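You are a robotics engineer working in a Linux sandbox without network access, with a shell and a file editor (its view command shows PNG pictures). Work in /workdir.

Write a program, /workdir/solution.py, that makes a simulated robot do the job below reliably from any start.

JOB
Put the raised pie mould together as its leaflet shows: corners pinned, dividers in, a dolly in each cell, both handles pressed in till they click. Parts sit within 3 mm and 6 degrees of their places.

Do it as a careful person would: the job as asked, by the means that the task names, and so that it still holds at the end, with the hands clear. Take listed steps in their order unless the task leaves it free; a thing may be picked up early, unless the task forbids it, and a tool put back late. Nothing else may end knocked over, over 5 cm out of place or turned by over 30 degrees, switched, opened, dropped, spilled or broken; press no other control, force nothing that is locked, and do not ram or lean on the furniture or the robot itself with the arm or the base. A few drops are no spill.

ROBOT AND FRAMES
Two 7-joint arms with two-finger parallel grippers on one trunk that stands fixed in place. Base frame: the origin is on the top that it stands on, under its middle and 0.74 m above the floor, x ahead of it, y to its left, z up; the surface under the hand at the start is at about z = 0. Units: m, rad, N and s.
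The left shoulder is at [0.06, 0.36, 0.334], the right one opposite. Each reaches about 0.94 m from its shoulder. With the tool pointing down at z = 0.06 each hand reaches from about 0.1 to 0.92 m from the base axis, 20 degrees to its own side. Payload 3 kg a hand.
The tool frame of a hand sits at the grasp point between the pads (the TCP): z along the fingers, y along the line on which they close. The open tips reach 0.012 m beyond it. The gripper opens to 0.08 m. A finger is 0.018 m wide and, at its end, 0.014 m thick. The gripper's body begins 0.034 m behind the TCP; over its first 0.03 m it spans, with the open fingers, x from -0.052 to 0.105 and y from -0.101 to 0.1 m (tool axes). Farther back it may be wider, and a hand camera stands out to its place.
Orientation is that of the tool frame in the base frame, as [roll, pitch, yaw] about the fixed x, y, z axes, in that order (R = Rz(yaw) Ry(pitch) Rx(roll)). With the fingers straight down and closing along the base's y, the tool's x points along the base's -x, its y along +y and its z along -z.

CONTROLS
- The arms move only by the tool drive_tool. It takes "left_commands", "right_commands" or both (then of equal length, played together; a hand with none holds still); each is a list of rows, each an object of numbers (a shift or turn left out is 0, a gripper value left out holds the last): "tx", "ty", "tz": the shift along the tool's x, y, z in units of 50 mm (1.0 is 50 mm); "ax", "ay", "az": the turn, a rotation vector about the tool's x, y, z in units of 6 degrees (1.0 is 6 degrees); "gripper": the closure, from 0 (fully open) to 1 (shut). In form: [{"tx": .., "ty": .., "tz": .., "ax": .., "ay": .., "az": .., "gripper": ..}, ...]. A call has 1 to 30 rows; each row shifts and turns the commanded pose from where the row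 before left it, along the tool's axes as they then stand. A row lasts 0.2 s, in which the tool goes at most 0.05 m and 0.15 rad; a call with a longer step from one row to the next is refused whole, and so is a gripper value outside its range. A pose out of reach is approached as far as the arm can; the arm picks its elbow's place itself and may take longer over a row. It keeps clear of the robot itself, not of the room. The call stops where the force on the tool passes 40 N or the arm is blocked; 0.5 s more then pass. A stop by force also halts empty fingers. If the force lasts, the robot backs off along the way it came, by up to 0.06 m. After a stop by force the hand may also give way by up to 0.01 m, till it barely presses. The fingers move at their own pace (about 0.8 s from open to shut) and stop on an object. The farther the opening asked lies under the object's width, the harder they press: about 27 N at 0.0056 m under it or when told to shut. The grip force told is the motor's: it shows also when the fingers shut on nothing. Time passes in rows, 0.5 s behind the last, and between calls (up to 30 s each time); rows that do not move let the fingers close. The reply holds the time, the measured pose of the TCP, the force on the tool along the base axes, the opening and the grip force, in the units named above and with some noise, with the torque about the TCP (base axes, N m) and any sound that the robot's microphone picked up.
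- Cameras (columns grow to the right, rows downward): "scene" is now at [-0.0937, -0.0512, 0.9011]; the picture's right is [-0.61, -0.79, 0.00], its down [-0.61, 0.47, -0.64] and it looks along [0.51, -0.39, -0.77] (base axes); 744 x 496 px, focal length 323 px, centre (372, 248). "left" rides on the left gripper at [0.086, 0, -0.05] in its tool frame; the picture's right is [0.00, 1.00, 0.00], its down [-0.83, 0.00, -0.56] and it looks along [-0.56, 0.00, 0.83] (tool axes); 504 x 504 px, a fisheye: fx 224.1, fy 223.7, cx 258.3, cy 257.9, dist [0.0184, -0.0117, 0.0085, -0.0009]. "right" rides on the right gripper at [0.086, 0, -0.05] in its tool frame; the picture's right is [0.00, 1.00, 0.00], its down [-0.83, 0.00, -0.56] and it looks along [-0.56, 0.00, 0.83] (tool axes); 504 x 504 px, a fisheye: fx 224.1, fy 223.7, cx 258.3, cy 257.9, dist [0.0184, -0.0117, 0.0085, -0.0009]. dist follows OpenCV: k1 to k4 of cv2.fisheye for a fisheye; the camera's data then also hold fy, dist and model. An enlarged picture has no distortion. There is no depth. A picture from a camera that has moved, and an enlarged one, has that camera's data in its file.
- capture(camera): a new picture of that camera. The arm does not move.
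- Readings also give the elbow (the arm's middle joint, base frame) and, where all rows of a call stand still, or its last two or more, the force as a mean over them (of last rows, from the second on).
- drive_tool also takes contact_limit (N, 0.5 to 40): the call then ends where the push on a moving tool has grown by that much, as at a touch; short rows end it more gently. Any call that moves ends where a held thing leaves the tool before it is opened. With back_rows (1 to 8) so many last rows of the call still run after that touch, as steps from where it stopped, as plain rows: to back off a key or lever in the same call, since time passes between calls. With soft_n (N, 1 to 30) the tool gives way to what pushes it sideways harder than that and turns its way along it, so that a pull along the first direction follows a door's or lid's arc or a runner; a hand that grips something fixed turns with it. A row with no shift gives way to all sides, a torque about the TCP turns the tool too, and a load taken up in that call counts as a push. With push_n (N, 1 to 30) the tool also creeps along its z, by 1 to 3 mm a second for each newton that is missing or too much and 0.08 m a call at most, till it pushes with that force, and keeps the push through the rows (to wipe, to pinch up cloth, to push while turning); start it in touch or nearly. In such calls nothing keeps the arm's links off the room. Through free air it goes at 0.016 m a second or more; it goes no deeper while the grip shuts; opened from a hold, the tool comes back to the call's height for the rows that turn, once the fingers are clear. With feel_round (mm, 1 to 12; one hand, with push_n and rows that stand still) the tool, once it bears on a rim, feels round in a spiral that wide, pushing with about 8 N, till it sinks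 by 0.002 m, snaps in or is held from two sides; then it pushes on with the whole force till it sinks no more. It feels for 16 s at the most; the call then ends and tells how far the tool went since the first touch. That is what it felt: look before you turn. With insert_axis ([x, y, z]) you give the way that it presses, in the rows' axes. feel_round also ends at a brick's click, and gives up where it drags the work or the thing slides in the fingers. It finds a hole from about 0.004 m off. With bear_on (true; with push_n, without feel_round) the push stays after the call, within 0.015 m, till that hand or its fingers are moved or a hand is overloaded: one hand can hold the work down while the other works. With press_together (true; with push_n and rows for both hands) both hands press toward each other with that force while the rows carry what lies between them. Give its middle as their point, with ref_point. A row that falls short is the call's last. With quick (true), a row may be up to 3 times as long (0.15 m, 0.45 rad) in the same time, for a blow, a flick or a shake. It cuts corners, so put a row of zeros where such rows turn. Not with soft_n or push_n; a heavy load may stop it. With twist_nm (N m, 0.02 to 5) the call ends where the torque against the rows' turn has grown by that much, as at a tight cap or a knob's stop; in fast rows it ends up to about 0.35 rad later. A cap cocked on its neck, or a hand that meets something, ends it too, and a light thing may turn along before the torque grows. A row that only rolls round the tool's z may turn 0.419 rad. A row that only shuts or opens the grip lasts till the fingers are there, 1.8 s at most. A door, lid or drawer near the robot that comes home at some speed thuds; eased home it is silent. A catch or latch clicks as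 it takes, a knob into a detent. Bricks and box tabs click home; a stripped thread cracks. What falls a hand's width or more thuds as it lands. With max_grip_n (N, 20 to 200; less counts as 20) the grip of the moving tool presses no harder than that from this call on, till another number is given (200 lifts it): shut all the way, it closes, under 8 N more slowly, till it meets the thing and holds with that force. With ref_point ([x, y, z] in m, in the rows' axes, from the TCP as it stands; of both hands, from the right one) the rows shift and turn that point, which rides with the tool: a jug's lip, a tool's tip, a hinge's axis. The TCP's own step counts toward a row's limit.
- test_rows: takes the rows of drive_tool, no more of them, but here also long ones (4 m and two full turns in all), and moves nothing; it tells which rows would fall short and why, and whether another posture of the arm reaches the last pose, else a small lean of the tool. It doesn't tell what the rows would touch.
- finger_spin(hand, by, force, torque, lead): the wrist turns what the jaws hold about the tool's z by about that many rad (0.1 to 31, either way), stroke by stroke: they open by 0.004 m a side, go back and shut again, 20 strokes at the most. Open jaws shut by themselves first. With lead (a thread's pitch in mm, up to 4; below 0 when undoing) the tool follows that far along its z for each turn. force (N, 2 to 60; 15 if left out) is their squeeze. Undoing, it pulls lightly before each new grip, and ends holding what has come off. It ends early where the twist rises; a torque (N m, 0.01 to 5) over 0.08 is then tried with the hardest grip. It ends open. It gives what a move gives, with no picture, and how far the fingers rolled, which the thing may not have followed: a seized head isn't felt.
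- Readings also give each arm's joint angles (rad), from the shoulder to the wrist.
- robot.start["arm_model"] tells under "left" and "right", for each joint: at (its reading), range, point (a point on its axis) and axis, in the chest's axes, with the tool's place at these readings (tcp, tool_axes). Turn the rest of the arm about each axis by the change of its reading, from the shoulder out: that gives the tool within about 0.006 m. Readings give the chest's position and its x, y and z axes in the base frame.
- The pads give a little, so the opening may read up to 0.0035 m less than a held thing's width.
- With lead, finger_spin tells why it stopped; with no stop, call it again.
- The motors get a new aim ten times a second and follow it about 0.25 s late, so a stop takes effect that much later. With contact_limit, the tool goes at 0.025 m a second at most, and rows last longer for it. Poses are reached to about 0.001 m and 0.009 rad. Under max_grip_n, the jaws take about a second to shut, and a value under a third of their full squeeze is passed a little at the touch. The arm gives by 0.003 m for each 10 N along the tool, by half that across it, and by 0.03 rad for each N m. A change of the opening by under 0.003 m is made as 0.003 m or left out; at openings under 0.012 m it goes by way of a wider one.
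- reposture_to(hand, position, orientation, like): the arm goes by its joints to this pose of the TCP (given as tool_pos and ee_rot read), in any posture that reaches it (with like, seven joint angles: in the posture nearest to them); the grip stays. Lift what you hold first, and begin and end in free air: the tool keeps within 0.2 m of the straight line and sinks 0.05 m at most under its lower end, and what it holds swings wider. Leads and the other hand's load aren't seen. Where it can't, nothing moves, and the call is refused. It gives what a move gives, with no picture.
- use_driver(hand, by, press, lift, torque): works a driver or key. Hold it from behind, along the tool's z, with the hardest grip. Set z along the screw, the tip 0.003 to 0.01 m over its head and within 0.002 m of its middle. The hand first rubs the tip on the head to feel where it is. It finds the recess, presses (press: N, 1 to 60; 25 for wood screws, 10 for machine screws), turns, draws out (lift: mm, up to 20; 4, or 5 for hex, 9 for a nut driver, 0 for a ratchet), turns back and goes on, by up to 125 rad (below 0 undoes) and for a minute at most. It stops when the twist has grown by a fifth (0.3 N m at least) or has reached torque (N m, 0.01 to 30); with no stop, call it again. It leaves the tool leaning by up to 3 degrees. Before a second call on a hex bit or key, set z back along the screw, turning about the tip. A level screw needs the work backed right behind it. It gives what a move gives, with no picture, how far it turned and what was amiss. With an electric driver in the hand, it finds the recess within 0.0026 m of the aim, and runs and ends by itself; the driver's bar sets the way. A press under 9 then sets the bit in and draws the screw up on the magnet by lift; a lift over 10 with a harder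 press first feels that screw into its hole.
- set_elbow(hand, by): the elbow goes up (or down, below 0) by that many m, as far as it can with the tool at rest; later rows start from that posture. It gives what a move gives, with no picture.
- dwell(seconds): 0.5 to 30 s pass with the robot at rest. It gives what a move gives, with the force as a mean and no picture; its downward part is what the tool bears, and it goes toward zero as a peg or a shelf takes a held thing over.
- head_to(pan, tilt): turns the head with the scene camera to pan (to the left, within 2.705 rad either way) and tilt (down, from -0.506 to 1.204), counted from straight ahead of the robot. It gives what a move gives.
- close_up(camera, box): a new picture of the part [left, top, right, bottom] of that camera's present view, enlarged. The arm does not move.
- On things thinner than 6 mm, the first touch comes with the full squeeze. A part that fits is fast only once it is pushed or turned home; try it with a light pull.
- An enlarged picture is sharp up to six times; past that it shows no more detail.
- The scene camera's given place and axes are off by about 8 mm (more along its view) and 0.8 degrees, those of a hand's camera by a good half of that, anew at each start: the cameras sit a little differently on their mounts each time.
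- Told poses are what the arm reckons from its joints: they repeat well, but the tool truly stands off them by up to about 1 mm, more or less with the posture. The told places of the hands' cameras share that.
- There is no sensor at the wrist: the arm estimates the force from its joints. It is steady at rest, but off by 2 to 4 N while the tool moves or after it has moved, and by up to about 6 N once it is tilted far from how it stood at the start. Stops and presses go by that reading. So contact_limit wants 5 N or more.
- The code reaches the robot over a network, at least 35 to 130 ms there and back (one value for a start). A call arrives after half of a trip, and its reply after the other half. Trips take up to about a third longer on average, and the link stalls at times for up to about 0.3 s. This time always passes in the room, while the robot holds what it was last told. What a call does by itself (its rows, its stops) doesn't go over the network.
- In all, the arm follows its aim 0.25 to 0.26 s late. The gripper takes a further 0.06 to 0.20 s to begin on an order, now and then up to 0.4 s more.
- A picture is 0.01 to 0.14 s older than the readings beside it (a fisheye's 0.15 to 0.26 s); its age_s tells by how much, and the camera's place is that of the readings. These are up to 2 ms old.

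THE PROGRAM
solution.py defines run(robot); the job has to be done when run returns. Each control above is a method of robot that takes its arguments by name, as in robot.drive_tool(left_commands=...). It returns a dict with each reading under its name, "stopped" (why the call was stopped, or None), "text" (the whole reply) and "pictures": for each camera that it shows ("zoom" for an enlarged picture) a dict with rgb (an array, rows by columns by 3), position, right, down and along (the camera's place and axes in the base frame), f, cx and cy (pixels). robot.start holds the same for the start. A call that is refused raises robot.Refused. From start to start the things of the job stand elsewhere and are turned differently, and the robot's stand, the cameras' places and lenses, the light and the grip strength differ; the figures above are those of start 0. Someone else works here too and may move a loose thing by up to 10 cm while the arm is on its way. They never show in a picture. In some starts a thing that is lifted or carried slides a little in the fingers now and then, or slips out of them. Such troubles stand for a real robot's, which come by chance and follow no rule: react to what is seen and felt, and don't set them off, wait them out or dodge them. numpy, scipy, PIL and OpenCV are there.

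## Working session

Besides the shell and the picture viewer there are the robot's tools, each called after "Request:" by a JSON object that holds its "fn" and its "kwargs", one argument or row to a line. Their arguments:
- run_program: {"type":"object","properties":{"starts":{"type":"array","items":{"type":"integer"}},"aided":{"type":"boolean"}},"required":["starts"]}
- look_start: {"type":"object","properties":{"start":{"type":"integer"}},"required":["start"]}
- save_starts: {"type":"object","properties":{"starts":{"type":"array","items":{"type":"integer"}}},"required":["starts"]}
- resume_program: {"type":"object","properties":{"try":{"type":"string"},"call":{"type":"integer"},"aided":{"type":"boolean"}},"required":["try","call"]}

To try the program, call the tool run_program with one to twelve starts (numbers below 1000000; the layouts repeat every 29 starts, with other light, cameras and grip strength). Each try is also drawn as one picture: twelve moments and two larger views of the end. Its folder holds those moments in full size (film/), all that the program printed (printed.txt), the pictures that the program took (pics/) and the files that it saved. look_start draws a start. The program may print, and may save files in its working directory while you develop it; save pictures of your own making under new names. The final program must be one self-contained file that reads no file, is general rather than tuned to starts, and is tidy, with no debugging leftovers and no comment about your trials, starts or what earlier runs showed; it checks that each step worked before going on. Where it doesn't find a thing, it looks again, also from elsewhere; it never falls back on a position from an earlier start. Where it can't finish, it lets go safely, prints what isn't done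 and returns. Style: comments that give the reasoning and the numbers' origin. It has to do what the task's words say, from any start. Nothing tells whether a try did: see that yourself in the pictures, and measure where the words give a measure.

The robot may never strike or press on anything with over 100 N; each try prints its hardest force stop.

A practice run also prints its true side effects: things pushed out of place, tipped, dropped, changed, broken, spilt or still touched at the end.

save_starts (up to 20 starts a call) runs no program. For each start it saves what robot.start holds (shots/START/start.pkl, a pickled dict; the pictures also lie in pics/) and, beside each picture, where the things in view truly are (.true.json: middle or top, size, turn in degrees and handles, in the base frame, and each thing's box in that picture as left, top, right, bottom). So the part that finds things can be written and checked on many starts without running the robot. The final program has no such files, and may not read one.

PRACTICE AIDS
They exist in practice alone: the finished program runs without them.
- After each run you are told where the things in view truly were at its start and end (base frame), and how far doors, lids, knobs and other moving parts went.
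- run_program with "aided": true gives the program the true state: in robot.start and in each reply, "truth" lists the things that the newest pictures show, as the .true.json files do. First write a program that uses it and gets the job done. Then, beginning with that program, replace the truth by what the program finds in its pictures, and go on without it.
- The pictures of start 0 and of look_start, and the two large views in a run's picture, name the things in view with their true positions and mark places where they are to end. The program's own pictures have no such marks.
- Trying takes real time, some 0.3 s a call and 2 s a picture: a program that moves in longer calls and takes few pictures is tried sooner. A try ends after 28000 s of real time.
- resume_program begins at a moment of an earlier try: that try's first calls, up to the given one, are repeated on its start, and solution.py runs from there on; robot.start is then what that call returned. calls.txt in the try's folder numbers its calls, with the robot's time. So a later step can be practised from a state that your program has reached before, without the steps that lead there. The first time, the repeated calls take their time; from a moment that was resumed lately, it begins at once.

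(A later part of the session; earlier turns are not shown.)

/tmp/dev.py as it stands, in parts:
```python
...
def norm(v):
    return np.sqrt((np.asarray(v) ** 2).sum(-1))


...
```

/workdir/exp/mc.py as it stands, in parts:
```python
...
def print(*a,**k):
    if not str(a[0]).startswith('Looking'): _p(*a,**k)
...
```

Request:
{"fn": "run_program", "kwargs": {
  "starts": [242,243,244,245,246,247,248,249,250,251,252,253]
}}

```text
start 242: the program ran to its end; ended at 763 s after 426 calls; force stops 0; side effects: none; picture: runs/067_start242/film.png
truly, at the start (base frame, m): mould base middle [0.33, -0.279, 0.007], turned -95.0 degrees; long mould wall middle [0.377, 0.001, 0.044], turned -90.0 degrees; short mould wall middle [0.317, 0.057, 0.044], turned -90.0 degrees; copper divider middle [0.257, 0.058, 0.048], turned -90.0 degrees; long mould wall middle [0.437, 0.001, 0.044], turned -90.0 degrees; short mould wall middle [0.317, -0.055, 0.044], turned -90.0 degrees; copper divider middle [0.257, -0.054, 0.048], turned -90.0 degrees; corner pin middle [0.376, -0.522, 0.048], turned -105.0 degrees; corner pin middle [0.364, -0.564, 0.048], turned -105.0 degrees; corner pin middle [0.421, -0.533, 0.048], turned -105.0 degrees; corner pin middle [0.409, -0.575, 0.048], turned -105.0 degrees; pie dolly middle [0.445, -0.368, 0.045], turned -41.0 degrees; pie dolly middle [0.192, -0.238, 0.045], turned -8.0 degrees; pie dolly middle [0.162, -0.491, 0.045], turned -7.0 degrees; mould handle middle [0.337, -0.492, 0.043], turned -15.0 degrees; mould handle middle [0.317, -0.571, 0.043], turned -15.0 degrees
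truly, at the end (base frame, m): mould base middle [0.33, -0.278, 0.007], turned -95.0 degrees; long mould wall middle [0.362, -0.281, 0.04], turned -95.0 degrees; short mould wall middle [0.337, -0.188, 0.04], turned 175.0 degrees; copper divider middle [0.332, -0.249, 0.053], turned 175.0 degrees; long mould wall middle [0.298, -0.276, 0.04], turned 85.0 degrees; short mould wall middle [0.322, -0.368, 0.04], turned 176.0 degrees; copper divider middle [0.327, -0.307, 0.053], turned 175.0 degrees; corner pin middle [0.369, -0.191, 0.049], turned -44.0 degrees; corner pin middle [0.353, -0.371, 0.049], turned -94.0 degrees; corner pin middle [0.306, -0.186, 0.049], turned -48.0 degrees; corner pin middle [0.291, -0.365, 0.049], turned -93.0 degrees; pie dolly middle [0.329, -0.278, 0.059], turned -5.0 degrees; pie dolly middle [0.334, -0.22, 0.059], turned -5.0 degrees; pie dolly middle [0.324, -0.337, 0.059], turned -95.0 degrees; mould handle middle [0.34, -0.159, 0.025], turned 85.0 degrees; mould handle middle [0.32, -0.398, 0.025], turned 85.0 degrees
Looking again, because the dolly is not where it was.
The mould is together: every part is in its place and both handles have clicked.

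start 243: the program ran to its end; ended at 821 s after 456 calls; force stops 0; side effects: none; picture: runs/067_start243/film.png
truly, at the start (base frame, m): mould base middle [0.289, -0.246, 0.007], turned -8.0 degrees; long mould wall middle [0.381, -0.005, 0.044], turned -81.0 degrees; short mould wall middle [0.313, 0.04, 0.044], turned -81.0 degrees; copper divider middle [0.254, 0.031, 0.048], turned -81.0 degrees; long mould wall middle [0.44, 0.005, 0.044], turned -81.0 degrees; short mould wall middle [0.331, -0.07, 0.044], turned -81.0 degrees; copper divider middle [0.272, -0.08, 0.048], turned -81.0 degrees; corner pin middle [0.334, -0.545, 0.048], turned -82.0 degrees; corner pin middle [0.339, -0.588, 0.048], turned -82.0 degrees; corner pin middle [0.38, -0.538, 0.048], turned -82.0 degrees; corner pin middle [0.385, -0.581, 0.048], turned -82.0 degrees; pie dolly middle [0.214, -0.535, 0.045], turned -5.0 degrees; pie dolly middle [0.334, -0.375, 0.045], turned 173.0 degrees; pie dolly middle [0.445, -0.449, 0.045], turned -99.0 degrees; mould handle middle [0.287, -0.532, 0.043], turned 8.0 degrees; mould handle middle [0.298, -0.613, 0.043], turned 8.0 degrees
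truly, at the end (base frame, m): mould base middle [0.361, -0.257, 0.007], turned -8.0 degrees; long mould wall middle [0.356, -0.289, 0.04], turned 172.0 degrees; short mould wall middle [0.45, -0.27, 0.04], turned -99.0 degrees; copper divider middle [0.39, -0.262, 0.053], turned -99.0 degrees; long mould wall middle [0.366, -0.225, 0.04], turned -8.0 degrees; short mould wall middle [0.272, -0.244, 0.04], turned -98.0 degrees; copper divider middle [0.333, -0.253, 0.053], turned -99.0 degrees; corner pin middle [0.446, -0.301, 0.049], turned -54.0 degrees; corner pin middle [0.268, -0.275, 0.049], turned -99.0 degrees; corner pin middle [0.456, -0.238, 0.049], turned -54.0 degrees; corner pin middle [0.277, -0.212, 0.049], turned -75.0 degrees; pie dolly middle [0.303, -0.248, 0.059], turned -8.0 degrees; pie dolly middle [0.42, -0.265, 0.059], turned 172.0 degrees; pie dolly middle [0.362, -0.257, 0.059], turned -99.0 degrees; mould handle middle [0.48, -0.274, 0.025], turned -8.0 degrees; mould handle middle [0.242, -0.239, 0.025], turned 172.0 degrees
The mould is together: every part is in its place and both handles have clicked.

start 244: the program ran to its end; ended at 982 s after 508 calls; force stops 0; side effects: none; picture: runs/067_start244/film.png
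truly, at the start (base frame, m): mould base middle [0.148, -0.677, 0.007], turned 118.0 degrees; long mould wall middle [0.346, -0.211, 0.044], turned -93.0 degrees; short mould wall middle [0.29, -0.152, 0.044], turned -93.0 degrees; copper divider middle [0.23, -0.149, 0.048], turned -93.0 degrees; long mould wall middle [0.406, -0.215, 0.044], turned -93.0 degrees; short mould wall middle [0.283, -0.264, 0.044], turned -93.0 degrees; copper divider middle [0.224, -0.261, 0.048], turned -93.0 degrees; corner pin middle [0.39, -0.731, 0.048], turned -91.0 degrees; corner pin middle [0.388, -0.774, 0.048], turned -91.0 degrees; corner pin middle [0.436, -0.731, 0.048], turned -91.0 degrees; corner pin middle [0.435, -0.774, 0.048], turned -91.0 degrees; pie dolly middle [0.259, -0.456, 0.045], turned 167.0 degrees; pie dolly middle [0.326, -0.545, 0.045], turned 99.0 degrees; pie dolly middle [0.398, -0.636, 0.045], turned -147.0 degrees; mould handle middle [0.345, -0.71, 0.043], turned -1.0 degrees; mould handle middle [0.344, -0.792, 0.043], turned -1.0 degrees
truly, at the end (base frame, m): mould base middle [0.15, -0.682, 0.007], turned 134.0 degrees; long mould wall middle [0.127, -0.703, 0.04], turned 133.0 degrees; short mould wall middle [0.213, -0.747, 0.04], turned -136.0 degrees; copper divider middle [0.171, -0.702, 0.053], turned 44.0 degrees; long mould wall middle [0.174, -0.659, 0.04], turned -46.0 degrees; short mould wall middle [0.088, -0.616, 0.04], turned -136.0 degrees; copper divider middle [0.131, -0.66, 0.053], turned 44.0 degrees; corner pin middle [0.189, -0.769, 0.049], turned -91.0 degrees; corner pin middle [0.065, -0.638, 0.049], turned 111.0 degrees; corner pin middle [0.235, -0.725, 0.049], turned -108.0 degrees; corner pin middle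 [0.111, -0.594, 0.049], turned -157.0 degrees; pie dolly middle [0.191, -0.724, 0.059], turned 134.0 degrees; pie dolly middle [0.15, -0.681, 0.059], turned 43.0 degrees; pie dolly middle [0.109, -0.638, 0.059], turned -137.0 degrees; mould handle middle [0.233, -0.769, 0.025], turned -47.0 degrees; mould handle middle [0.068, -0.595, 0.025], turned -46.0 degrees
Looking again, because the base is not where it was.
Looking again, because the fingers shut to 0.0 mm on the dolly.
The mould is together: every part is in its place and both handles have clicked.

start 245: the program ran to its end; ended at 871 s after 473 calls; force stops 0; side effects: none; picture: runs/067_start245/film.png
truly, at the start (base frame, m): mould base middle [0.318, -0.467, 0.007], turned -9.0 degrees; long mould wall middle [0.323, -0.184, 0.044], turned -87.0 degrees; short mould wall middle [0.26, -0.132, 0.044], turned -87.0 degrees; copper divider middle [0.2, -0.135, 0.048], turned -87.0 degrees; long mould wall middle [0.383, -0.181, 0.044], turned -87.0 degrees; short mould wall middle [0.266, -0.244, 0.044], turned -87.0 degrees; copper divider middle [0.206, -0.247, 0.048], turned -87.0 degrees; corner pin middle [0.32, -0.668, 0.048], turned -126.0 degrees; corner pin middle [0.294, -0.702, 0.048], turned -126.0 degrees; corner pin middle [0.358, -0.694, 0.048], turned -126.0 degrees; corner pin middle [0.331, -0.729, 0.048], turned -126.0 degrees; pie dolly middle [0.163, -0.612, 0.045], turned 56.0 degrees; pie dolly middle [0.134, -0.749, 0.045], turned 114.0 degrees; pie dolly middle [0.506, -0.765, 0.045], turned 19.0 degrees; mould handle middle [0.295, -0.626, 0.043], turned -36.0 degrees; mould handle middle [0.247, -0.692, 0.043], turned -36.0 degrees
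truly, at the end (base frame, m): mould base middle [0.321, -0.528, 0.007], turned 6.0 degrees; long mould wall middle [0.317, -0.496, 0.04], turned 6.0 degrees; short mould wall middle [0.41, -0.518, 0.04], turned -84.0 degrees; copper divider middle [0.35, -0.524, 0.053], turned 97.0 degrees; long mould wall middle [0.324, -0.559, 0.04], turned -174.0 degrees; short mould wall middle [0.231, -0.537, 0.04], turned 97.0 degrees; copper divider middle [0.292, -0.531, 0.053], turned 96.0 degrees; corner pin middle [0.414, -0.55, 0.049], turned -133.0 degrees; corner pin middle [0.235, -0.569, 0.049], turned -17.0 degrees; corner pin middle [0.407, -0.486, 0.049], turned -128.0 degrees; corner pin middle [0.228, -0.506, 0.049], turned -129.0 degrees; pie dolly middle [0.379, -0.522, 0.059], turned 96.0 degrees; pie dolly middle [0.32, -0.528, 0.059], turned 96.0 degrees; pie dolly middle [0.263, -0.534, 0.059], turned -84.0 degrees; mould handle middle [0.201, -0.54, 0.025], turned -174.0 degrees; mould handle middle [0.44, -0.515, 0.025], turned 6.0 degrees
Looking again, because the arm does not get into the posture that was planned.
The mould is together: every part is in its place and both handles have clicked.

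start 246: the program ran to its end; ended at 1551 s after 719 calls; force stops 2, the hardest at 49 N; side effects: mould divider on the floor; picture: runs/067_start246/film.png
truly, at the start (base frame, m): mould base middle [0.241, -0.177, 0.007], turned -174.0 degrees; long mould wall middle [0.394, 0.104, 0.044], turned -82.0 degrees; short mould wall middle [0.327, 0.151, 0.044], turned -82.0 degrees; copper divider middle [0.267, 0.142, 0.048], turned -82.0 degrees; long mould wall middle [0.454, 0.113, 0.044], turned -82.0 degrees; short mould wall middle [0.343, 0.04, 0.044], turned -82.0 degrees; copper divider middle [0.284, 0.031, 0.048], turned -82.0 degrees; corner pin middle [0.439, -0.403, 0.048], turned -97.0 degrees; corner pin middle [0.433, -0.446, 0.048], turned -97.0 degrees; corner pin middle [0.485, -0.408, 0.048], turned -97.0 degrees; corner pin middle [0.479, -0.451, 0.048], turned -97.0 degrees; pie dolly middle [0.444, -0.546, 0.045], turned -127.0 degrees; pie dolly middle [0.281, -0.368, 0.045], turned -146.0 degrees; pie dolly middle [0.252, -0.457, 0.045], turned -77.0 degrees; mould handle middle [0.397, -0.378, 0.043], turned -7.0 degrees; mould handle middle [0.387, -0.459, 0.043], turned -7.0 degrees
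truly, at the end (base frame, m): mould base middle [0.314, -0.168, 0.007], turned -174.0 degrees; long mould wall middle [0.317, -0.2, 0.04], turned -174.0 degrees; short mould wall middle [0.403, -0.159, 0.04], turned -84.0 degrees; long mould wall middle [0.31, -0.136, 0.04], turned 6.0 degrees; short mould wall middle [0.224, -0.177, 0.04], turned -84.0 degrees; copper divider middle [0.284, 0.031, 0.048], turned -82.0 degrees; corner pin middle [0.4, -0.127, 0.049], turned -38.0 degrees; corner pin middle [0.221, -0.145, 0.049], turned -38.0 degrees; corner pin middle [0.407, -0.19, 0.049], turned -39.0 degrees; corner pin middle [0.228, -0.209, 0.049], turned -40.0 degrees; pie dolly middle [0.444, -0.546, 0.045], turned -127.0 degrees; pie dolly middle [0.281, -0.368, 0.045], turned -146.0 degrees; pie dolly middle [0.252, -0.457, 0.045], turned -77.0 degrees; mould handle middle [0.397, -0.378, 0.043], turned -7.0 degrees; mould handle middle [0.387, -0.459, 0.043], turned -7.0 degrees; pin block middle [0.438, -0.425, 0.016], turned -97.0 degrees
Looking again, because the divider has slipped out of the fingers.
Looking again, because the left hand met the divider too early.
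Looking again, because the left hand met the divider too early.
Looking again, because the hands caught on each other.
Looking again, because the arm was stopped on its way.
Looking again, because the divider has slipped out of the fingers.
Looking again, because the divider is not to be seen.
Looking again, because the divider is not to be seen.
Looking again, because the divider is not to be seen.
Not finished, because the divider is not to be seen. Not in place: 2 x divider, 3 x dolly, 2 x handle.

start 247: the program ran to its end; ended at 758 s after 426 calls; force stops 0; side effects: none; picture: runs/067_start247/film.png
truly, at the start (base frame, m): mould base middle [0.33, -0.205, 0.007], turned -90.0 degrees; long mould wall middle [0.362, 0.055, 0.044], turned -88.0 degrees; short mould wall middle [0.3, 0.109, 0.044], turned -88.0 degrees; copper divider middle [0.24, 0.106, 0.048], turned -88.0 degrees; long mould wall middle [0.422, 0.057, 0.044], turned -88.0 degrees; short mould wall middle [0.304, -0.003, 0.044], turned -88.0 degrees; copper divider middle [0.244, -0.006, 0.048], turned -88.0 degrees; corner pin middle [0.364, -0.46, 0.048], turned -89.0 degrees; corner pin middle [0.364, -0.503, 0.048], turned -89.0 degrees; corner pin middle [0.41, -0.458, 0.048], turned -89.0 degrees; corner pin middle [0.41, -0.502, 0.048], turned -89.0 degrees; pie dolly middle [0.166, -0.47, 0.045], turned 171.0 degrees; pie dolly middle [0.2, -0.24, 0.045], turned -16.0 degrees; pie dolly middle [0.435, -0.256, 0.045], turned -82.0 degrees; mould handle middle [0.319, -0.442, 0.043], turned 1.0 degrees; mould handle middle [0.32, -0.524, 0.043], turned 1.0 degrees
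truly, at the end (base frame, m): mould base middle [0.328, -0.208, 0.007], turned -90.0 degrees; long mould wall middle [0.296, -0.208, 0.04], turned 90.0 degrees; short mould wall middle [0.329, -0.118, 0.04], turned 180.0 degrees; copper divider middle [0.328, -0.178, 0.053], turned 180.0 degrees; long mould wall middle [0.36, -0.208, 0.04], turned -90.0 degrees; short mould wall middle [0.328, -0.298, 0.04], turned -180.0 degrees; copper divider middle [0.327, -0.236, 0.053], turned 180.0 degrees; corner pin middle [0.297, -0.117, 0.049], turned -45.0 degrees; corner pin middle [0.296, -0.298, 0.049], turned -135.0 degrees; corner pin middle [0.361, -0.118, 0.049], turned -46.0 degrees; corner pin middle [0.359, -0.298, 0.049], turned -135.0 degrees; pie dolly middle [0.329, -0.266, 0.059], turned 179.0 degrees; pie dolly middle [0.328, -0.148, 0.059], turned 0.0 degrees; pie dolly middle [0.328, -0.208, 0.059], turned -90.0 degrees; mould handle middle [0.329, -0.088, 0.025], turned 90.0 degrees; mould handle middle [0.327, -0.328, 0.025], turned -90.0 degrees
The mould is together: every part is in its place and both handles have clicked.

start 248: the program ran to its end; ended at 772 s after 436 calls; force stops 0; side effects: none; picture: runs/067_start248/film.png
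truly, at the start (base frame, m): mould base middle [0.35, -0.507, 0.007], turned -100.0 degrees; long mould wall middle [0.328, -0.232, 0.044], turned -95.0 degrees; short mould wall middle [0.273, -0.171, 0.044], turned -95.0 degrees; copper divider middle [0.214, -0.165, 0.048], turned -95.0 degrees; long mould wall middle [0.388, -0.237, 0.044], turned -95.0 degrees; short mould wall middle [0.263, -0.282, 0.044], turned -95.0 degrees; copper divider middle [0.203, -0.277, 0.048], turned -95.0 degrees; corner pin middle [0.397, -0.739, 0.048], turned -110.0 degrees; corner pin middle [0.381, -0.779, 0.048], turned -110.0 degrees; corner pin middle [0.441, -0.754, 0.048], turned -110.0 degrees; corner pin middle [0.425, -0.795, 0.048], turned -110.0 degrees; pie dolly middle [0.155, -0.585, 0.045], turned 146.0 degrees; pie dolly middle [0.189, -0.458, 0.045], turned -39.0 degrees; mould handle middle [0.362, -0.705, 0.043], turned -20.0 degrees; mould handle middle [0.333, -0.782, 0.043], turned -20.0 degrees; upper tree biscuit middle [0.475, -0.023, 0.046], turned -90.0 degrees
truly, at the end (base frame, m): mould base middle [0.35, -0.508, 0.007], turned -100.0 degrees; long mould wall middle [0.382, -0.513, 0.04], turned -100.0 degrees; short mould wall middle [0.334, -0.596, 0.04], turned 170.0 degrees; copper divider middle [0.344, -0.536, 0.053], turned 170.0 degrees; long mould wall middle [0.318, -0.502, 0.04], turned 80.0 degrees; short mould wall middle [0.365, -0.419, 0.04], turned 170.0 degrees; copper divider middle [0.354, -0.479, 0.053], turned 170.0 degrees; corner pin middle [0.366, -0.602, 0.049], turned -52.0 degrees; corner pin middle [0.303, -0.591, 0.049], turned 124.0 degrees; corner pin middle [0.397, -0.424, 0.049], turned -145.0 degrees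; corner pin middle [0.335, -0.414, 0.049], turned -169.0 degrees; pie dolly middle [0.35, -0.509, 0.059], turned -100.0 degrees; pie dolly middle [0.36, -0.449, 0.059], turned 80.0 degrees; pie dolly middle [0.34, -0.566, 0.059], turned -100.0 degrees; mould handle middle [0.329, -0.626, 0.025], turned -100.0 degrees; mould handle middle [0.371, -0.389, 0.025], turned -100.0 degrees
Looking again, because the arm does not get into the posture that was planned.
The mould is together: every part is in its place and both handles have clicked.

start 249: the program ran to its end; ended at 851 s after 452 calls; force stops 1, the hardest at 40 N; side effects: none; picture: runs/067_start249/film.png
truly, at the start (base frame, m): mould base middle [0.294, -0.469, 0.007], turned -172.0 degrees; long mould wall middle [0.31, -0.204, 0.044], turned -94.0 degrees; short mould wall middle [0.254, -0.144, 0.044], turned -94.0 degrees; copper divider middle [0.194, -0.141, 0.048], turned -94.0 degrees; long mould wall middle [0.37, -0.208, 0.044], turned -94.0 degrees; short mould wall middle [0.247, -0.256, 0.044], turned -94.0 degrees; copper divider middle [0.187, -0.252, 0.048], turned -94.0 degrees; corner pin middle [0.412, -0.736, 0.048], turned -77.0 degrees; corner pin middle [0.421, -0.778, 0.048], turned -77.0 degrees; corner pin middle [0.457, -0.725, 0.048], turned -77.0 degrees; corner pin middle [0.466, -0.768, 0.048], turned -77.0 degrees; pie dolly middle [0.146, -0.768, 0.045], turned 165.0 degrees; pie dolly middle [0.131, -0.61, 0.045], turned 151.0 degrees; pie dolly middle [0.293, -0.791, 0.045], turned -38.0 degrees; mould handle middle [0.364, -0.727, 0.043], turned 13.0 degrees; mould handle middle [0.382, -0.807, 0.043], turned 13.0 degrees
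truly, at the end (base frame, m): mould base middle [0.381, -0.457, 0.007], turned -172.0 degrees; long mould wall middle [0.386, -0.49, 0.04], turned -172.0 degrees; short mould wall middle [0.471, -0.446, 0.04], turned 97.0 degrees; copper divider middle [0.41, -0.453, 0.053], turned 98.0 degrees; long mould wall middle [0.377, -0.426, 0.04], turned 8.0 degrees; short mould wall middle [0.292, -0.47, 0.04], turned 98.0 degrees; copper divider middle [0.352, -0.462, 0.053], turned 98.0 degrees; corner pin middle [0.467, -0.414, 0.049], turned -39.0 degrees; corner pin middle [0.288, -0.438, 0.049], turned -126.0 degrees; corner pin middle [0.475, -0.477, 0.049], turned -37.0 degrees; corner pin middle [0.296, -0.502, 0.049], turned -172.0 degrees; pie dolly middle [0.382, -0.458, 0.059], turned -172.0 degrees; pie dolly middle [0.44, -0.45, 0.059], turned -172.0 degrees; pie dolly middle [0.323, -0.466, 0.059], turned -82.0 degrees; mould handle middle [0.263, -0.474, 0.025], turned 8.0 degrees; mould handle middle [0.5, -0.441, 0.025], turned 8.0 degrees
The mould is together: every part is in its place and both handles have clicked.

start 250: the program ran to its end; ended at 869 s after 483 calls; force stops 0; side effects: none; picture: runs/067_start250/film.png
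truly, at the start (base frame, m): mould base middle [0.353, -0.497, 0.007], turned -179.0 degrees; long mould wall middle [0.259, -0.142, 0.044], turned -121.0 degrees; short mould wall middle [0.236, -0.063, 0.044], turned -121.0 degrees; copper divider middle [0.184, -0.032, 0.048], turned -121.0 degrees; long mould wall middle [0.31, -0.172, 0.044], turned -121.0 degrees; short mould wall middle [0.179, -0.159, 0.044], turned -121.0 degrees; copper divider middle [0.127, -0.129, 0.048], turned -121.0 degrees; corner pin middle [0.433, -0.656, 0.048], turned -101.0 degrees; corner pin middle [0.424, -0.699, 0.048], turned -101.0 degrees; corner pin middle [0.479, -0.664, 0.048], turned -101.0 degrees; corner pin middle [0.47, -0.707, 0.048], turned -101.0 degrees; pie dolly middle [0.14, -0.486, 0.045], turned 12.0 degrees; pie dolly middle [0.312, -0.333, 0.045], turned 36.0 degrees; pie dolly middle [0.118, -0.67, 0.045], turned 11.0 degrees; mould handle middle [0.393, -0.629, 0.043], turned -11.0 degrees; mould handle middle [0.378, -0.709, 0.043], turned -11.0 degrees
truly, at the end (base frame, m): mould base middle [0.366, -0.497, 0.007], turned -178.0 degrees; long mould wall middle [0.367, -0.529, 0.04], turned -178.0 degrees; short mould wall middle [0.456, -0.494, 0.04], turned 91.0 degrees; copper divider middle [0.395, -0.495, 0.053], turned 92.0 degrees; long mould wall middle [0.365, -0.465, 0.04], turned 2.0 degrees; short mould wall middle [0.276, -0.499, 0.04], turned 91.0 degrees; copper divider middle [0.337, -0.498, 0.053], turned 91.0 degrees; corner pin middle [0.457, -0.526, 0.049], turned -39.0 degrees; corner pin middle [0.276, -0.531, 0.049], turned 136.0 degrees; corner pin middle [0.455, -0.462, 0.049], turned -46.0 degrees; corner pin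 middle [0.275, -0.468, 0.049], turned -158.0 degrees; pie dolly middle [0.366, -0.497, 0.059], turned 91.0 degrees; pie dolly middle [0.424, -0.496, 0.059], turned 2.0 degrees; pie dolly middle [0.307, -0.499, 0.059], turned 1.0 degrees; mould handle middle [0.486, -0.493, 0.025], turned 2.0 degrees; mould handle middle [0.246, -0.5, 0.025], turned 2.0 degrees
The mould is together: every part is in its place and both handles have clicked.

start 251: the program ran to its end; ended at 1030 s after 538 calls; force stops 1, the hardest at 40 N; side effects: none; picture: runs/067_start251/film.png
truly, at the start (base frame, m): mould base middle [0.304, -0.428, 0.007], turned -10.0 degrees; long mould wall middle [0.292, -0.186, 0.044], turned -97.0 degrees; short mould wall middle [0.239, -0.123, 0.044], turned -97.0 degrees; copper divider middle [0.179, -0.116, 0.048], turned -97.0 degrees; long mould wall middle [0.351, -0.194, 0.044], turned -97.0 degrees; short mould wall middle [0.225, -0.234, 0.044], turned -97.0 degrees; copper divider middle [0.166, -0.227, 0.048], turned -97.0 degrees; corner pin middle [0.368, -0.593, 0.048], turned -79.0 degrees; corner pin middle [0.375, -0.636, 0.048], turned -79.0 degrees; corner pin middle [0.414, -0.584, 0.048], turned -79.0 degrees; corner pin middle [0.421, -0.627, 0.048], turned -79.0 degrees; pie dolly middle [0.598, -0.654, 0.045], turned -90.0 degrees; mould handle middle [0.32, -0.582, 0.043], turned 11.0 degrees; mould handle middle [0.336, -0.662, 0.043], turned 11.0 degrees; pin block middle [0.374, -0.614, 0.016], turned -79.0 degrees; pie mould leaflet middle [0.589, -0.348, 0.133], turned -87.0 degrees
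truly, at the end (base frame, m): mould base middle [0.337, -0.478, 0.007], turned 7.0 degrees; long mould wall middle [0.342, -0.51, 0.04], turned -173.0 degrees; short mould wall middle [0.427, -0.467, 0.04], turned -82.0 degrees; copper divider middle [0.366, -0.475, 0.053], turned 98.0 degrees; long mould wall middle [0.333, -0.447, 0.04], turned 7.0 degrees; short mould wall middle [0.248, -0.49, 0.04], turned 98.0 degrees; copper divider middle [0.309, -0.483, 0.053], turned 97.0 degrees; corner pin middle [0.423, -0.435, 0.049], turned -35.0 degrees; corner pin middle [0.243, -0.459, 0.049], turned -83.0 degrees; corner pin middle [0.431, -0.499, 0.049], turned -46.0 degrees; corner pin middle [0.252, -0.522, 0.049], turned -112.0 degrees; pie dolly middle [0.338, -0.479, 0.059], turned 97.0 degrees; pie dolly middle [0.279, -0.486, 0.059], turned 8.0 degrees; pie dolly middle [0.396, -0.472, 0.059], turned -171.0 degrees; mould handle middle [0.218, -0.494, 0.025], turned 7.0 degrees; mould handle middle [0.456, -0.463, 0.025], turned 7.0 degrees
Looking again, because the dolly is not where it was.
Looking again, because the dolly has slipped out of the fingers.
Looking again, because the hand was stopped on its way up.
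The mould is together: every part is in its place and both handles have clicked.

start 252: the program ran to its end; ended at 1439 s after 694 calls; force stops 0; side effects: none; picture: runs/067_start252/film.png
truly, at the start (base frame, m): mould base middle [0.226, -0.31, 0.007], turned 93.0 degrees; long mould wall middle [0.413, -0.025, 0.044], turned -100.0 degrees; short mould wall middle [0.364, 0.041, 0.044], turned -100.0 degrees; copper divider middle [0.305, 0.051, 0.048], turned -100.0 degrees; long mould wall middle [0.472, -0.036, 0.044], turned -100.0 degrees; short mould wall middle [0.344, -0.07, 0.044], turned -100.0 degrees; copper divider middle [0.285, -0.059, 0.048], turned -100.0 degrees; corner pin middle [0.422, -0.555, 0.048], turned -103.0 degrees; corner pin middle [0.411, -0.597, 0.048], turned -103.0 degrees; corner pin middle [0.467, -0.565, 0.048], turned -103.0 degrees; corner pin middle [0.456, -0.607, 0.048], turned -103.0 degrees; pie dolly middle [0.382, -0.439, 0.045], turned -119.0 degrees; pie dolly middle [0.243, -0.528, 0.045], turned -130.0 degrees; pie dolly middle [0.391, -0.304, 0.045], turned -122.0 degrees; mould handle middle [0.383, -0.526, 0.043], turned -13.0 degrees; mould handle middle [0.364, -0.606, 0.043], turned -13.0 degrees
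truly, at the end (base frame, m): mould base middle [0.281, -0.263, 0.007], turned 93.0 degrees; long mould wall middle [0.313, -0.262, 0.04], turned -87.0 degrees; short mould wall middle [0.276, -0.173, 0.04], turned -177.0 degrees; copper divider middle [0.279, -0.234, 0.053], turned -177.0 degrees; long mould wall middle [0.248, -0.265, 0.04], turned 93.0 degrees; short mould wall middle [0.285, -0.353, 0.04], turned -177.0 degrees; copper divider middle [0.281, -0.292, 0.053], turned -177.0 degrees; corner pin middle [0.308, -0.171, 0.049], turned -47.0 degrees; corner pin middle [0.317, -0.352, 0.049], turned 161.0 degrees; corner pin middle [0.245, -0.175, 0.049], turned -87.0 degrees; corner pin middle [0.253, -0.355, 0.049], turned -156.0 degrees; pie dolly middle [0.281, -0.264, 0.059], turned -87.0 degrees; pie dolly middle [0.283, -0.322, 0.059], turned -177.0 degrees; pie dolly middle [0.278, -0.205, 0.059], turned -87.0 degrees; mould handle middle [0.275, -0.143, 0.025], turned -87.0 degrees; mould handle middle [0.286, -0.383, 0.025], turned -87.0 degrees
Looking again, because the dolly has slipped out of the fingers.
Looking again, because a part has slipped out of the fingers.
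Looking again, because the handle is not to be seen.
The mould is together: every part is in its place and both handles have clicked.

start 253: the program ran to its end; ended at 1100 s after 590 calls; force stops 0; side effects: none; picture: runs/067_start253/film.png
truly, at the start (base frame, m): mould base middle [0.293, -0.367, 0.007], turned 18.0 degrees; long mould wall middle [0.346, -0.106, 0.044], turned -83.0 degrees; short mould wall middle [0.279, -0.058, 0.044], turned -83.0 degrees; copper divider middle [0.22, -0.066, 0.048], turned -83.0 degrees; long mould wall middle [0.406, -0.098, 0.044], turned -83.0 degrees; short mould wall middle [0.294, -0.169, 0.044], turned -83.0 degrees; copper divider middle [0.235, -0.177, 0.048], turned -83.0 degrees; corner pin middle [0.399, -0.588, 0.048], turned -89.0 degrees; corner pin middle [0.399, -0.631, 0.048], turned -89.0 degrees; corner pin middle [0.445, -0.586, 0.048], turned -89.0 degrees; corner pin middle [0.445, -0.63, 0.048], turned -89.0 degrees; pie dolly middle [0.385, -0.729, 0.045], turned 81.0 degrees; pie dolly middle [0.253, -0.581, 0.045], turned -88.0 degrees; mould handle middle [0.354, -0.569, 0.043], turned 1.0 degrees; mould handle middle [0.356, -0.651, 0.043], turned 1.0 degrees; pin block middle [0.402, -0.609, 0.016], turned -89.0 degrees
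truly, at the end (base frame, m): mould base middle [0.37, -0.419, 0.007], turned 18.0 degrees; long mould wall middle [0.361, -0.388, 0.04], turned 18.0 degrees; short mould wall middle [0.456, -0.392, 0.04], turned 108.0 degrees; copper divider middle [0.398, -0.41, 0.053], turned 108.0 degrees; long mould wall middle [0.38, -0.45, 0.04], turned -162.0 degrees; short mould wall middle [0.285, -0.447, 0.04], turned -72.0 degrees; copper divider middle [0.343, -0.427, 0.053], turned 108.0 degrees; corner pin middle [0.446, -0.361, 0.049], turned -28.0 degrees; corner pin middle [0.275, -0.416, 0.049], turned -117.0 degrees; corner pin middle [0.466, -0.422, 0.049], turned -27.0 degrees; corner pin middle [0.295, -0.476, 0.049], turned -95.0 degrees; pie dolly middle [0.315, -0.438, 0.059], turned 18.0 degrees; pie dolly middle [0.37, -0.419, 0.059], turned 18.0 degrees; pie dolly middle [0.426, -0.401, 0.059], turned -73.0 degrees; mould handle middle [0.485, -0.382, 0.025], turned 18.0 degrees; mould handle middle [0.256, -0.456, 0.025], turned 18.0 degrees
Looking again, because the pin has slipped out of the fingers.
Looking again, because the dolly has slipped out of the fingers.
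The mould is together: every part is in its place and both handles have clicked.
```

```bash
cd /workdir && cat > exp/off067.py <<'E'
import numpy as np
# base x,y; then long, short, divider, pin, dolly, handle middles in mm (from the reply)
D={242:"330 278|362 281 298 276|337 188 322 368|332 249 327 307|369 191 353 371 306 186 291 365|329 278 334 220 324 337|340 159 320 398",
243:"361 257|356 289 366 225|450 270 272 244|390 262 333 253|446 301 268 275 456 238 277 212|303 248 420 265 362 257|480 274 242 239",
244:"150 682|127 703 174 659|213 747 88 616|171 702 131 660|189 769 65 638 235 725 111 594|191 724 150 681 109 638|233 769 68 595",
245:"321 528|317 496 324 559|410 518 231 537|350 524 292 531|414 550 235 569 407 486 228 506|379 522 320 528 263 534|201 540 440 515",
247:"328 208|296 208 360 208|329 118 328 298|328 178 327 236|297 117 296 298 361 118 359 298|329 266 328 148 328 208|329 88 327 328",
248:"350 508|382 513 318 502|334 596 365 419|344 536 354 479|366 602 303 591 397 424 335 414|350 509 360 449 340 566|329 626 371 389",
249:"381 457|386 490 377 426|471 446 292 470|410 453 352 462|467 414 288 438 475 477 296 502|382 458 440 450 323 466|263 474 500 441",
250:"366 497|367 529 365 465|456 494 276 499|395 495 337 498|457 526 276 531 455 462 275 468|366 497 424 496 307 499|486 493 246 500",
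251:"337 478|342 510 333 447|427 467 248 490|366 475 309 483|423 435 243 459 431 499 252 522|338 479 279 486 396 472|218 494 456 463",
252:"281 263|313 262 248 265|276 173 285 353|279 234 281 292|308 171 317 352 245 175 253 355|281 264 283 322 278 205|275 143 286 383",
253:"370 419|361 388 380 450|456 392 285 447|398 410 343 427|446 361 275 416 466 422 295 476|315 438 370 419 426 401|485 382 256 456"}
N=[[(0,32)],[(90,0)],[(29,0)],[(90,32)],[(0,0),(59,0)],[(120,0)]]
def show(D):
  for s,t in D.items():
    G=[np.array(g.split(),float).reshape(-1,2) for g in t.split('|')];u=G[6][0]-G[6][1];u/=np.linalg.norm(u);R=np.array([u,[-u[1],u[0]]])
    print(s,[round(float(np.linalg.norm(abs((g-G[0])@R.T)[:,None]-n,axis=2).min(1).max()),1) for g,n in zip(G[1:],N)])
if __name__=='__main__': print('worst mm: long short divider pin dolly handle');show(D)
E
python exp/off067.py; ls runs/067_start246/pics | grep png | sort -n | tr '\n' ' ' | sed 's/.png//g;s/_zoom//g'; ls runs/067_start246/film
```

```text
worst mm: long short divider pin dolly handle
242 [0.7, 0.6, 0.6, 1.5, 1.2, 0.6]
243 [0.5, 0.1, 0.8, 1.4, 1.0, 0.6]
244 [1.3, 1.1, 1.5, 0.7, 1.3, 0.6]
245 [0.9, 0.8, 1.0, 0.8, 1.0, 0.8]
247 [0.3, 0.7, 1.3, 0.8, 1.8, 0.0]
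248 [0.8, 0.8, 1.1, 1.0, 1.0, 0.8]
249 [1.4, 1.7, 1.0, 1.7, 1.4, 1.0]
250 [0.1, 0.6, 1.2, 1.1, 1.2, 0.5]
251 [0.9, 1.0, 1.5, 1.3, 1.7, 0.5]
252 [1.2, 0.9, 1.3, 1.1, 1.0, 0.5]
253 [1.0, 0.8, 1.1, 1.4, 1.4, 0.8]
000_left 000_right 000_scene 006_right 008_right 009 010_right 012_right 015_right 019 023 030 031 036 044 050 053 063 067 070 078 079 083 091 097 100 107_right 108 112_right 120 125 128 135_right 136 139_right 151 155 159 165 166 170 182 185 192 193 196 211 214 220 221 225 237 240 246 247 251 262 266 275_right 277_right 279_right 283 285 287 291 294 297 302 305 312 316_left 318_left 319 325 326 328 340_right 342_right 344_right 345 352 353 355 365_right 367_right 370_right 371 377 378 380 394_right 396_right 398_right 401 403 405 409 411 413 416 418 420 424 426 428 431 433 435 438_right 440_right 442_right 445 447 449 454 456 459 462 465 467 472 474 476 479 481 484 491_right 493_right 495_right 498 500 502 505 507 509 513 516 518 521 523 525 528 530 532 534_right 537_right 539_right 542 544 546 550 555 558 561 565 567 569 573 576 578 584_right 586_right 588_right 591 593 595 599 601 603 606 608 612 616 619 622 626 628 631 633_right 635_right 637_right 641 644 646 650 652 654 657 659 661 664 667 669 673 676 678 684_right 686_right 688_right 691 693 696 701 703 705 709 712 714 717 719 721 725 727 730 732_right 734_right 736_right 739 743 745 747 750 752 754 759 761 763 767 769 772 778_right 00_0s.png
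01_53s.png
02_122s.png
03_169s.png
04_238s.png
05_335s.png
06_535s.png
07_761s.png
08_942s.png
09_1102s.png
10_1357s.png
11_1551s.png
```

View /workdir/runs/067_start246/film.png

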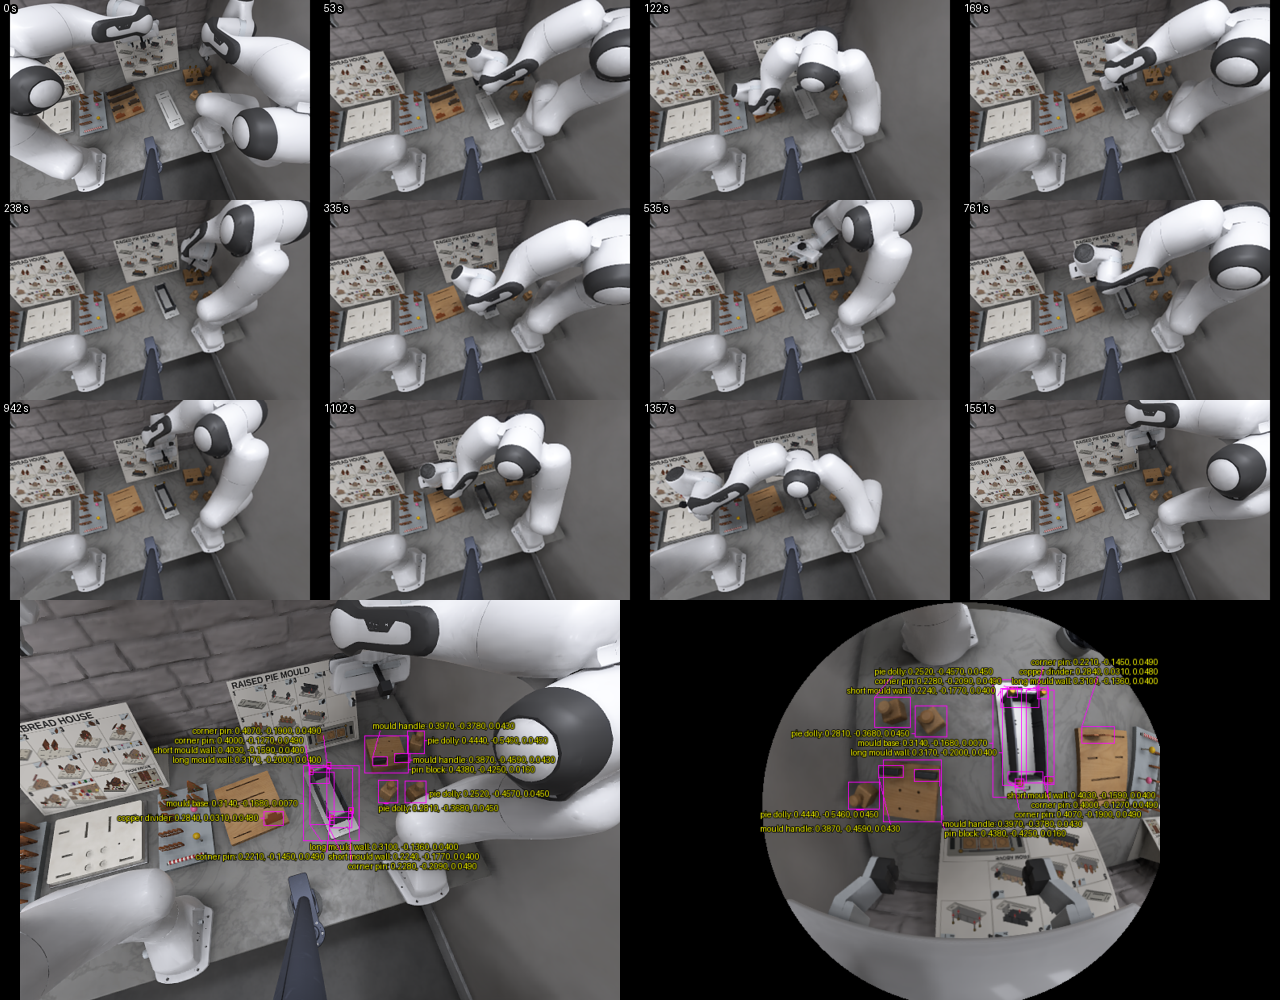

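```bash
cd /workdir && md5sum solution.py bak/solution_067.py && wc -l solution.py && ls src && cat runs/067_start246/printed.txt | tail -60
```

```text
32d9663d132149400787001964810901  solution.py
32d9663d132149400787001964810901  bak/solution_067.py
3009 solution.py
a_head.py
b_shape.py
c_parts.py
d_view.py
e_scene.py
e_stray.py
f_arm.py
g_plan.py
g_rescue.py
h_robot.py
i_job.py
Looking again, because the divider has slipped out of the fingers.
Looking again, because the left hand met the divider too early.
Looking again, because the left hand met the divider too early.
Looking again, because the hands caught on each other.
Looking again, because the arm was stopped on its way.
Looking again, because the divider has slipped out of the fingers.
Looking again, because the divider is not to be seen.
Looking again, because the divider is not to be seen.
Looking again, because the divider is not to be seen.
Not finished, because the divider is not to be seen. Not in place: 2 x divider, 3 x dolly, 2 x handle.
```

```bash
cd /workdir && wc -l src/* && grep -n "def hand_over\|too early\|caught on each other" src/*.py
```

```text
   107 src/a_head.py
   110 src/b_shape.py
   273 src/c_parts.py
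   154 src/d_view.py
   362 src/e_scene.py
   211 src/e_stray.py
   209 src/f_arm.py
   339 src/g_plan.py
   307 src/g_rescue.py
   148 src/h_robot.py
   821 src/i_job.py
  3041 total
src/i_job.py:403:            raise Trouble("the hands caught on each other")
src/i_job.py:437:                    raise Trouble(f"the {taker.name} hand met the {part.name} too early")
```

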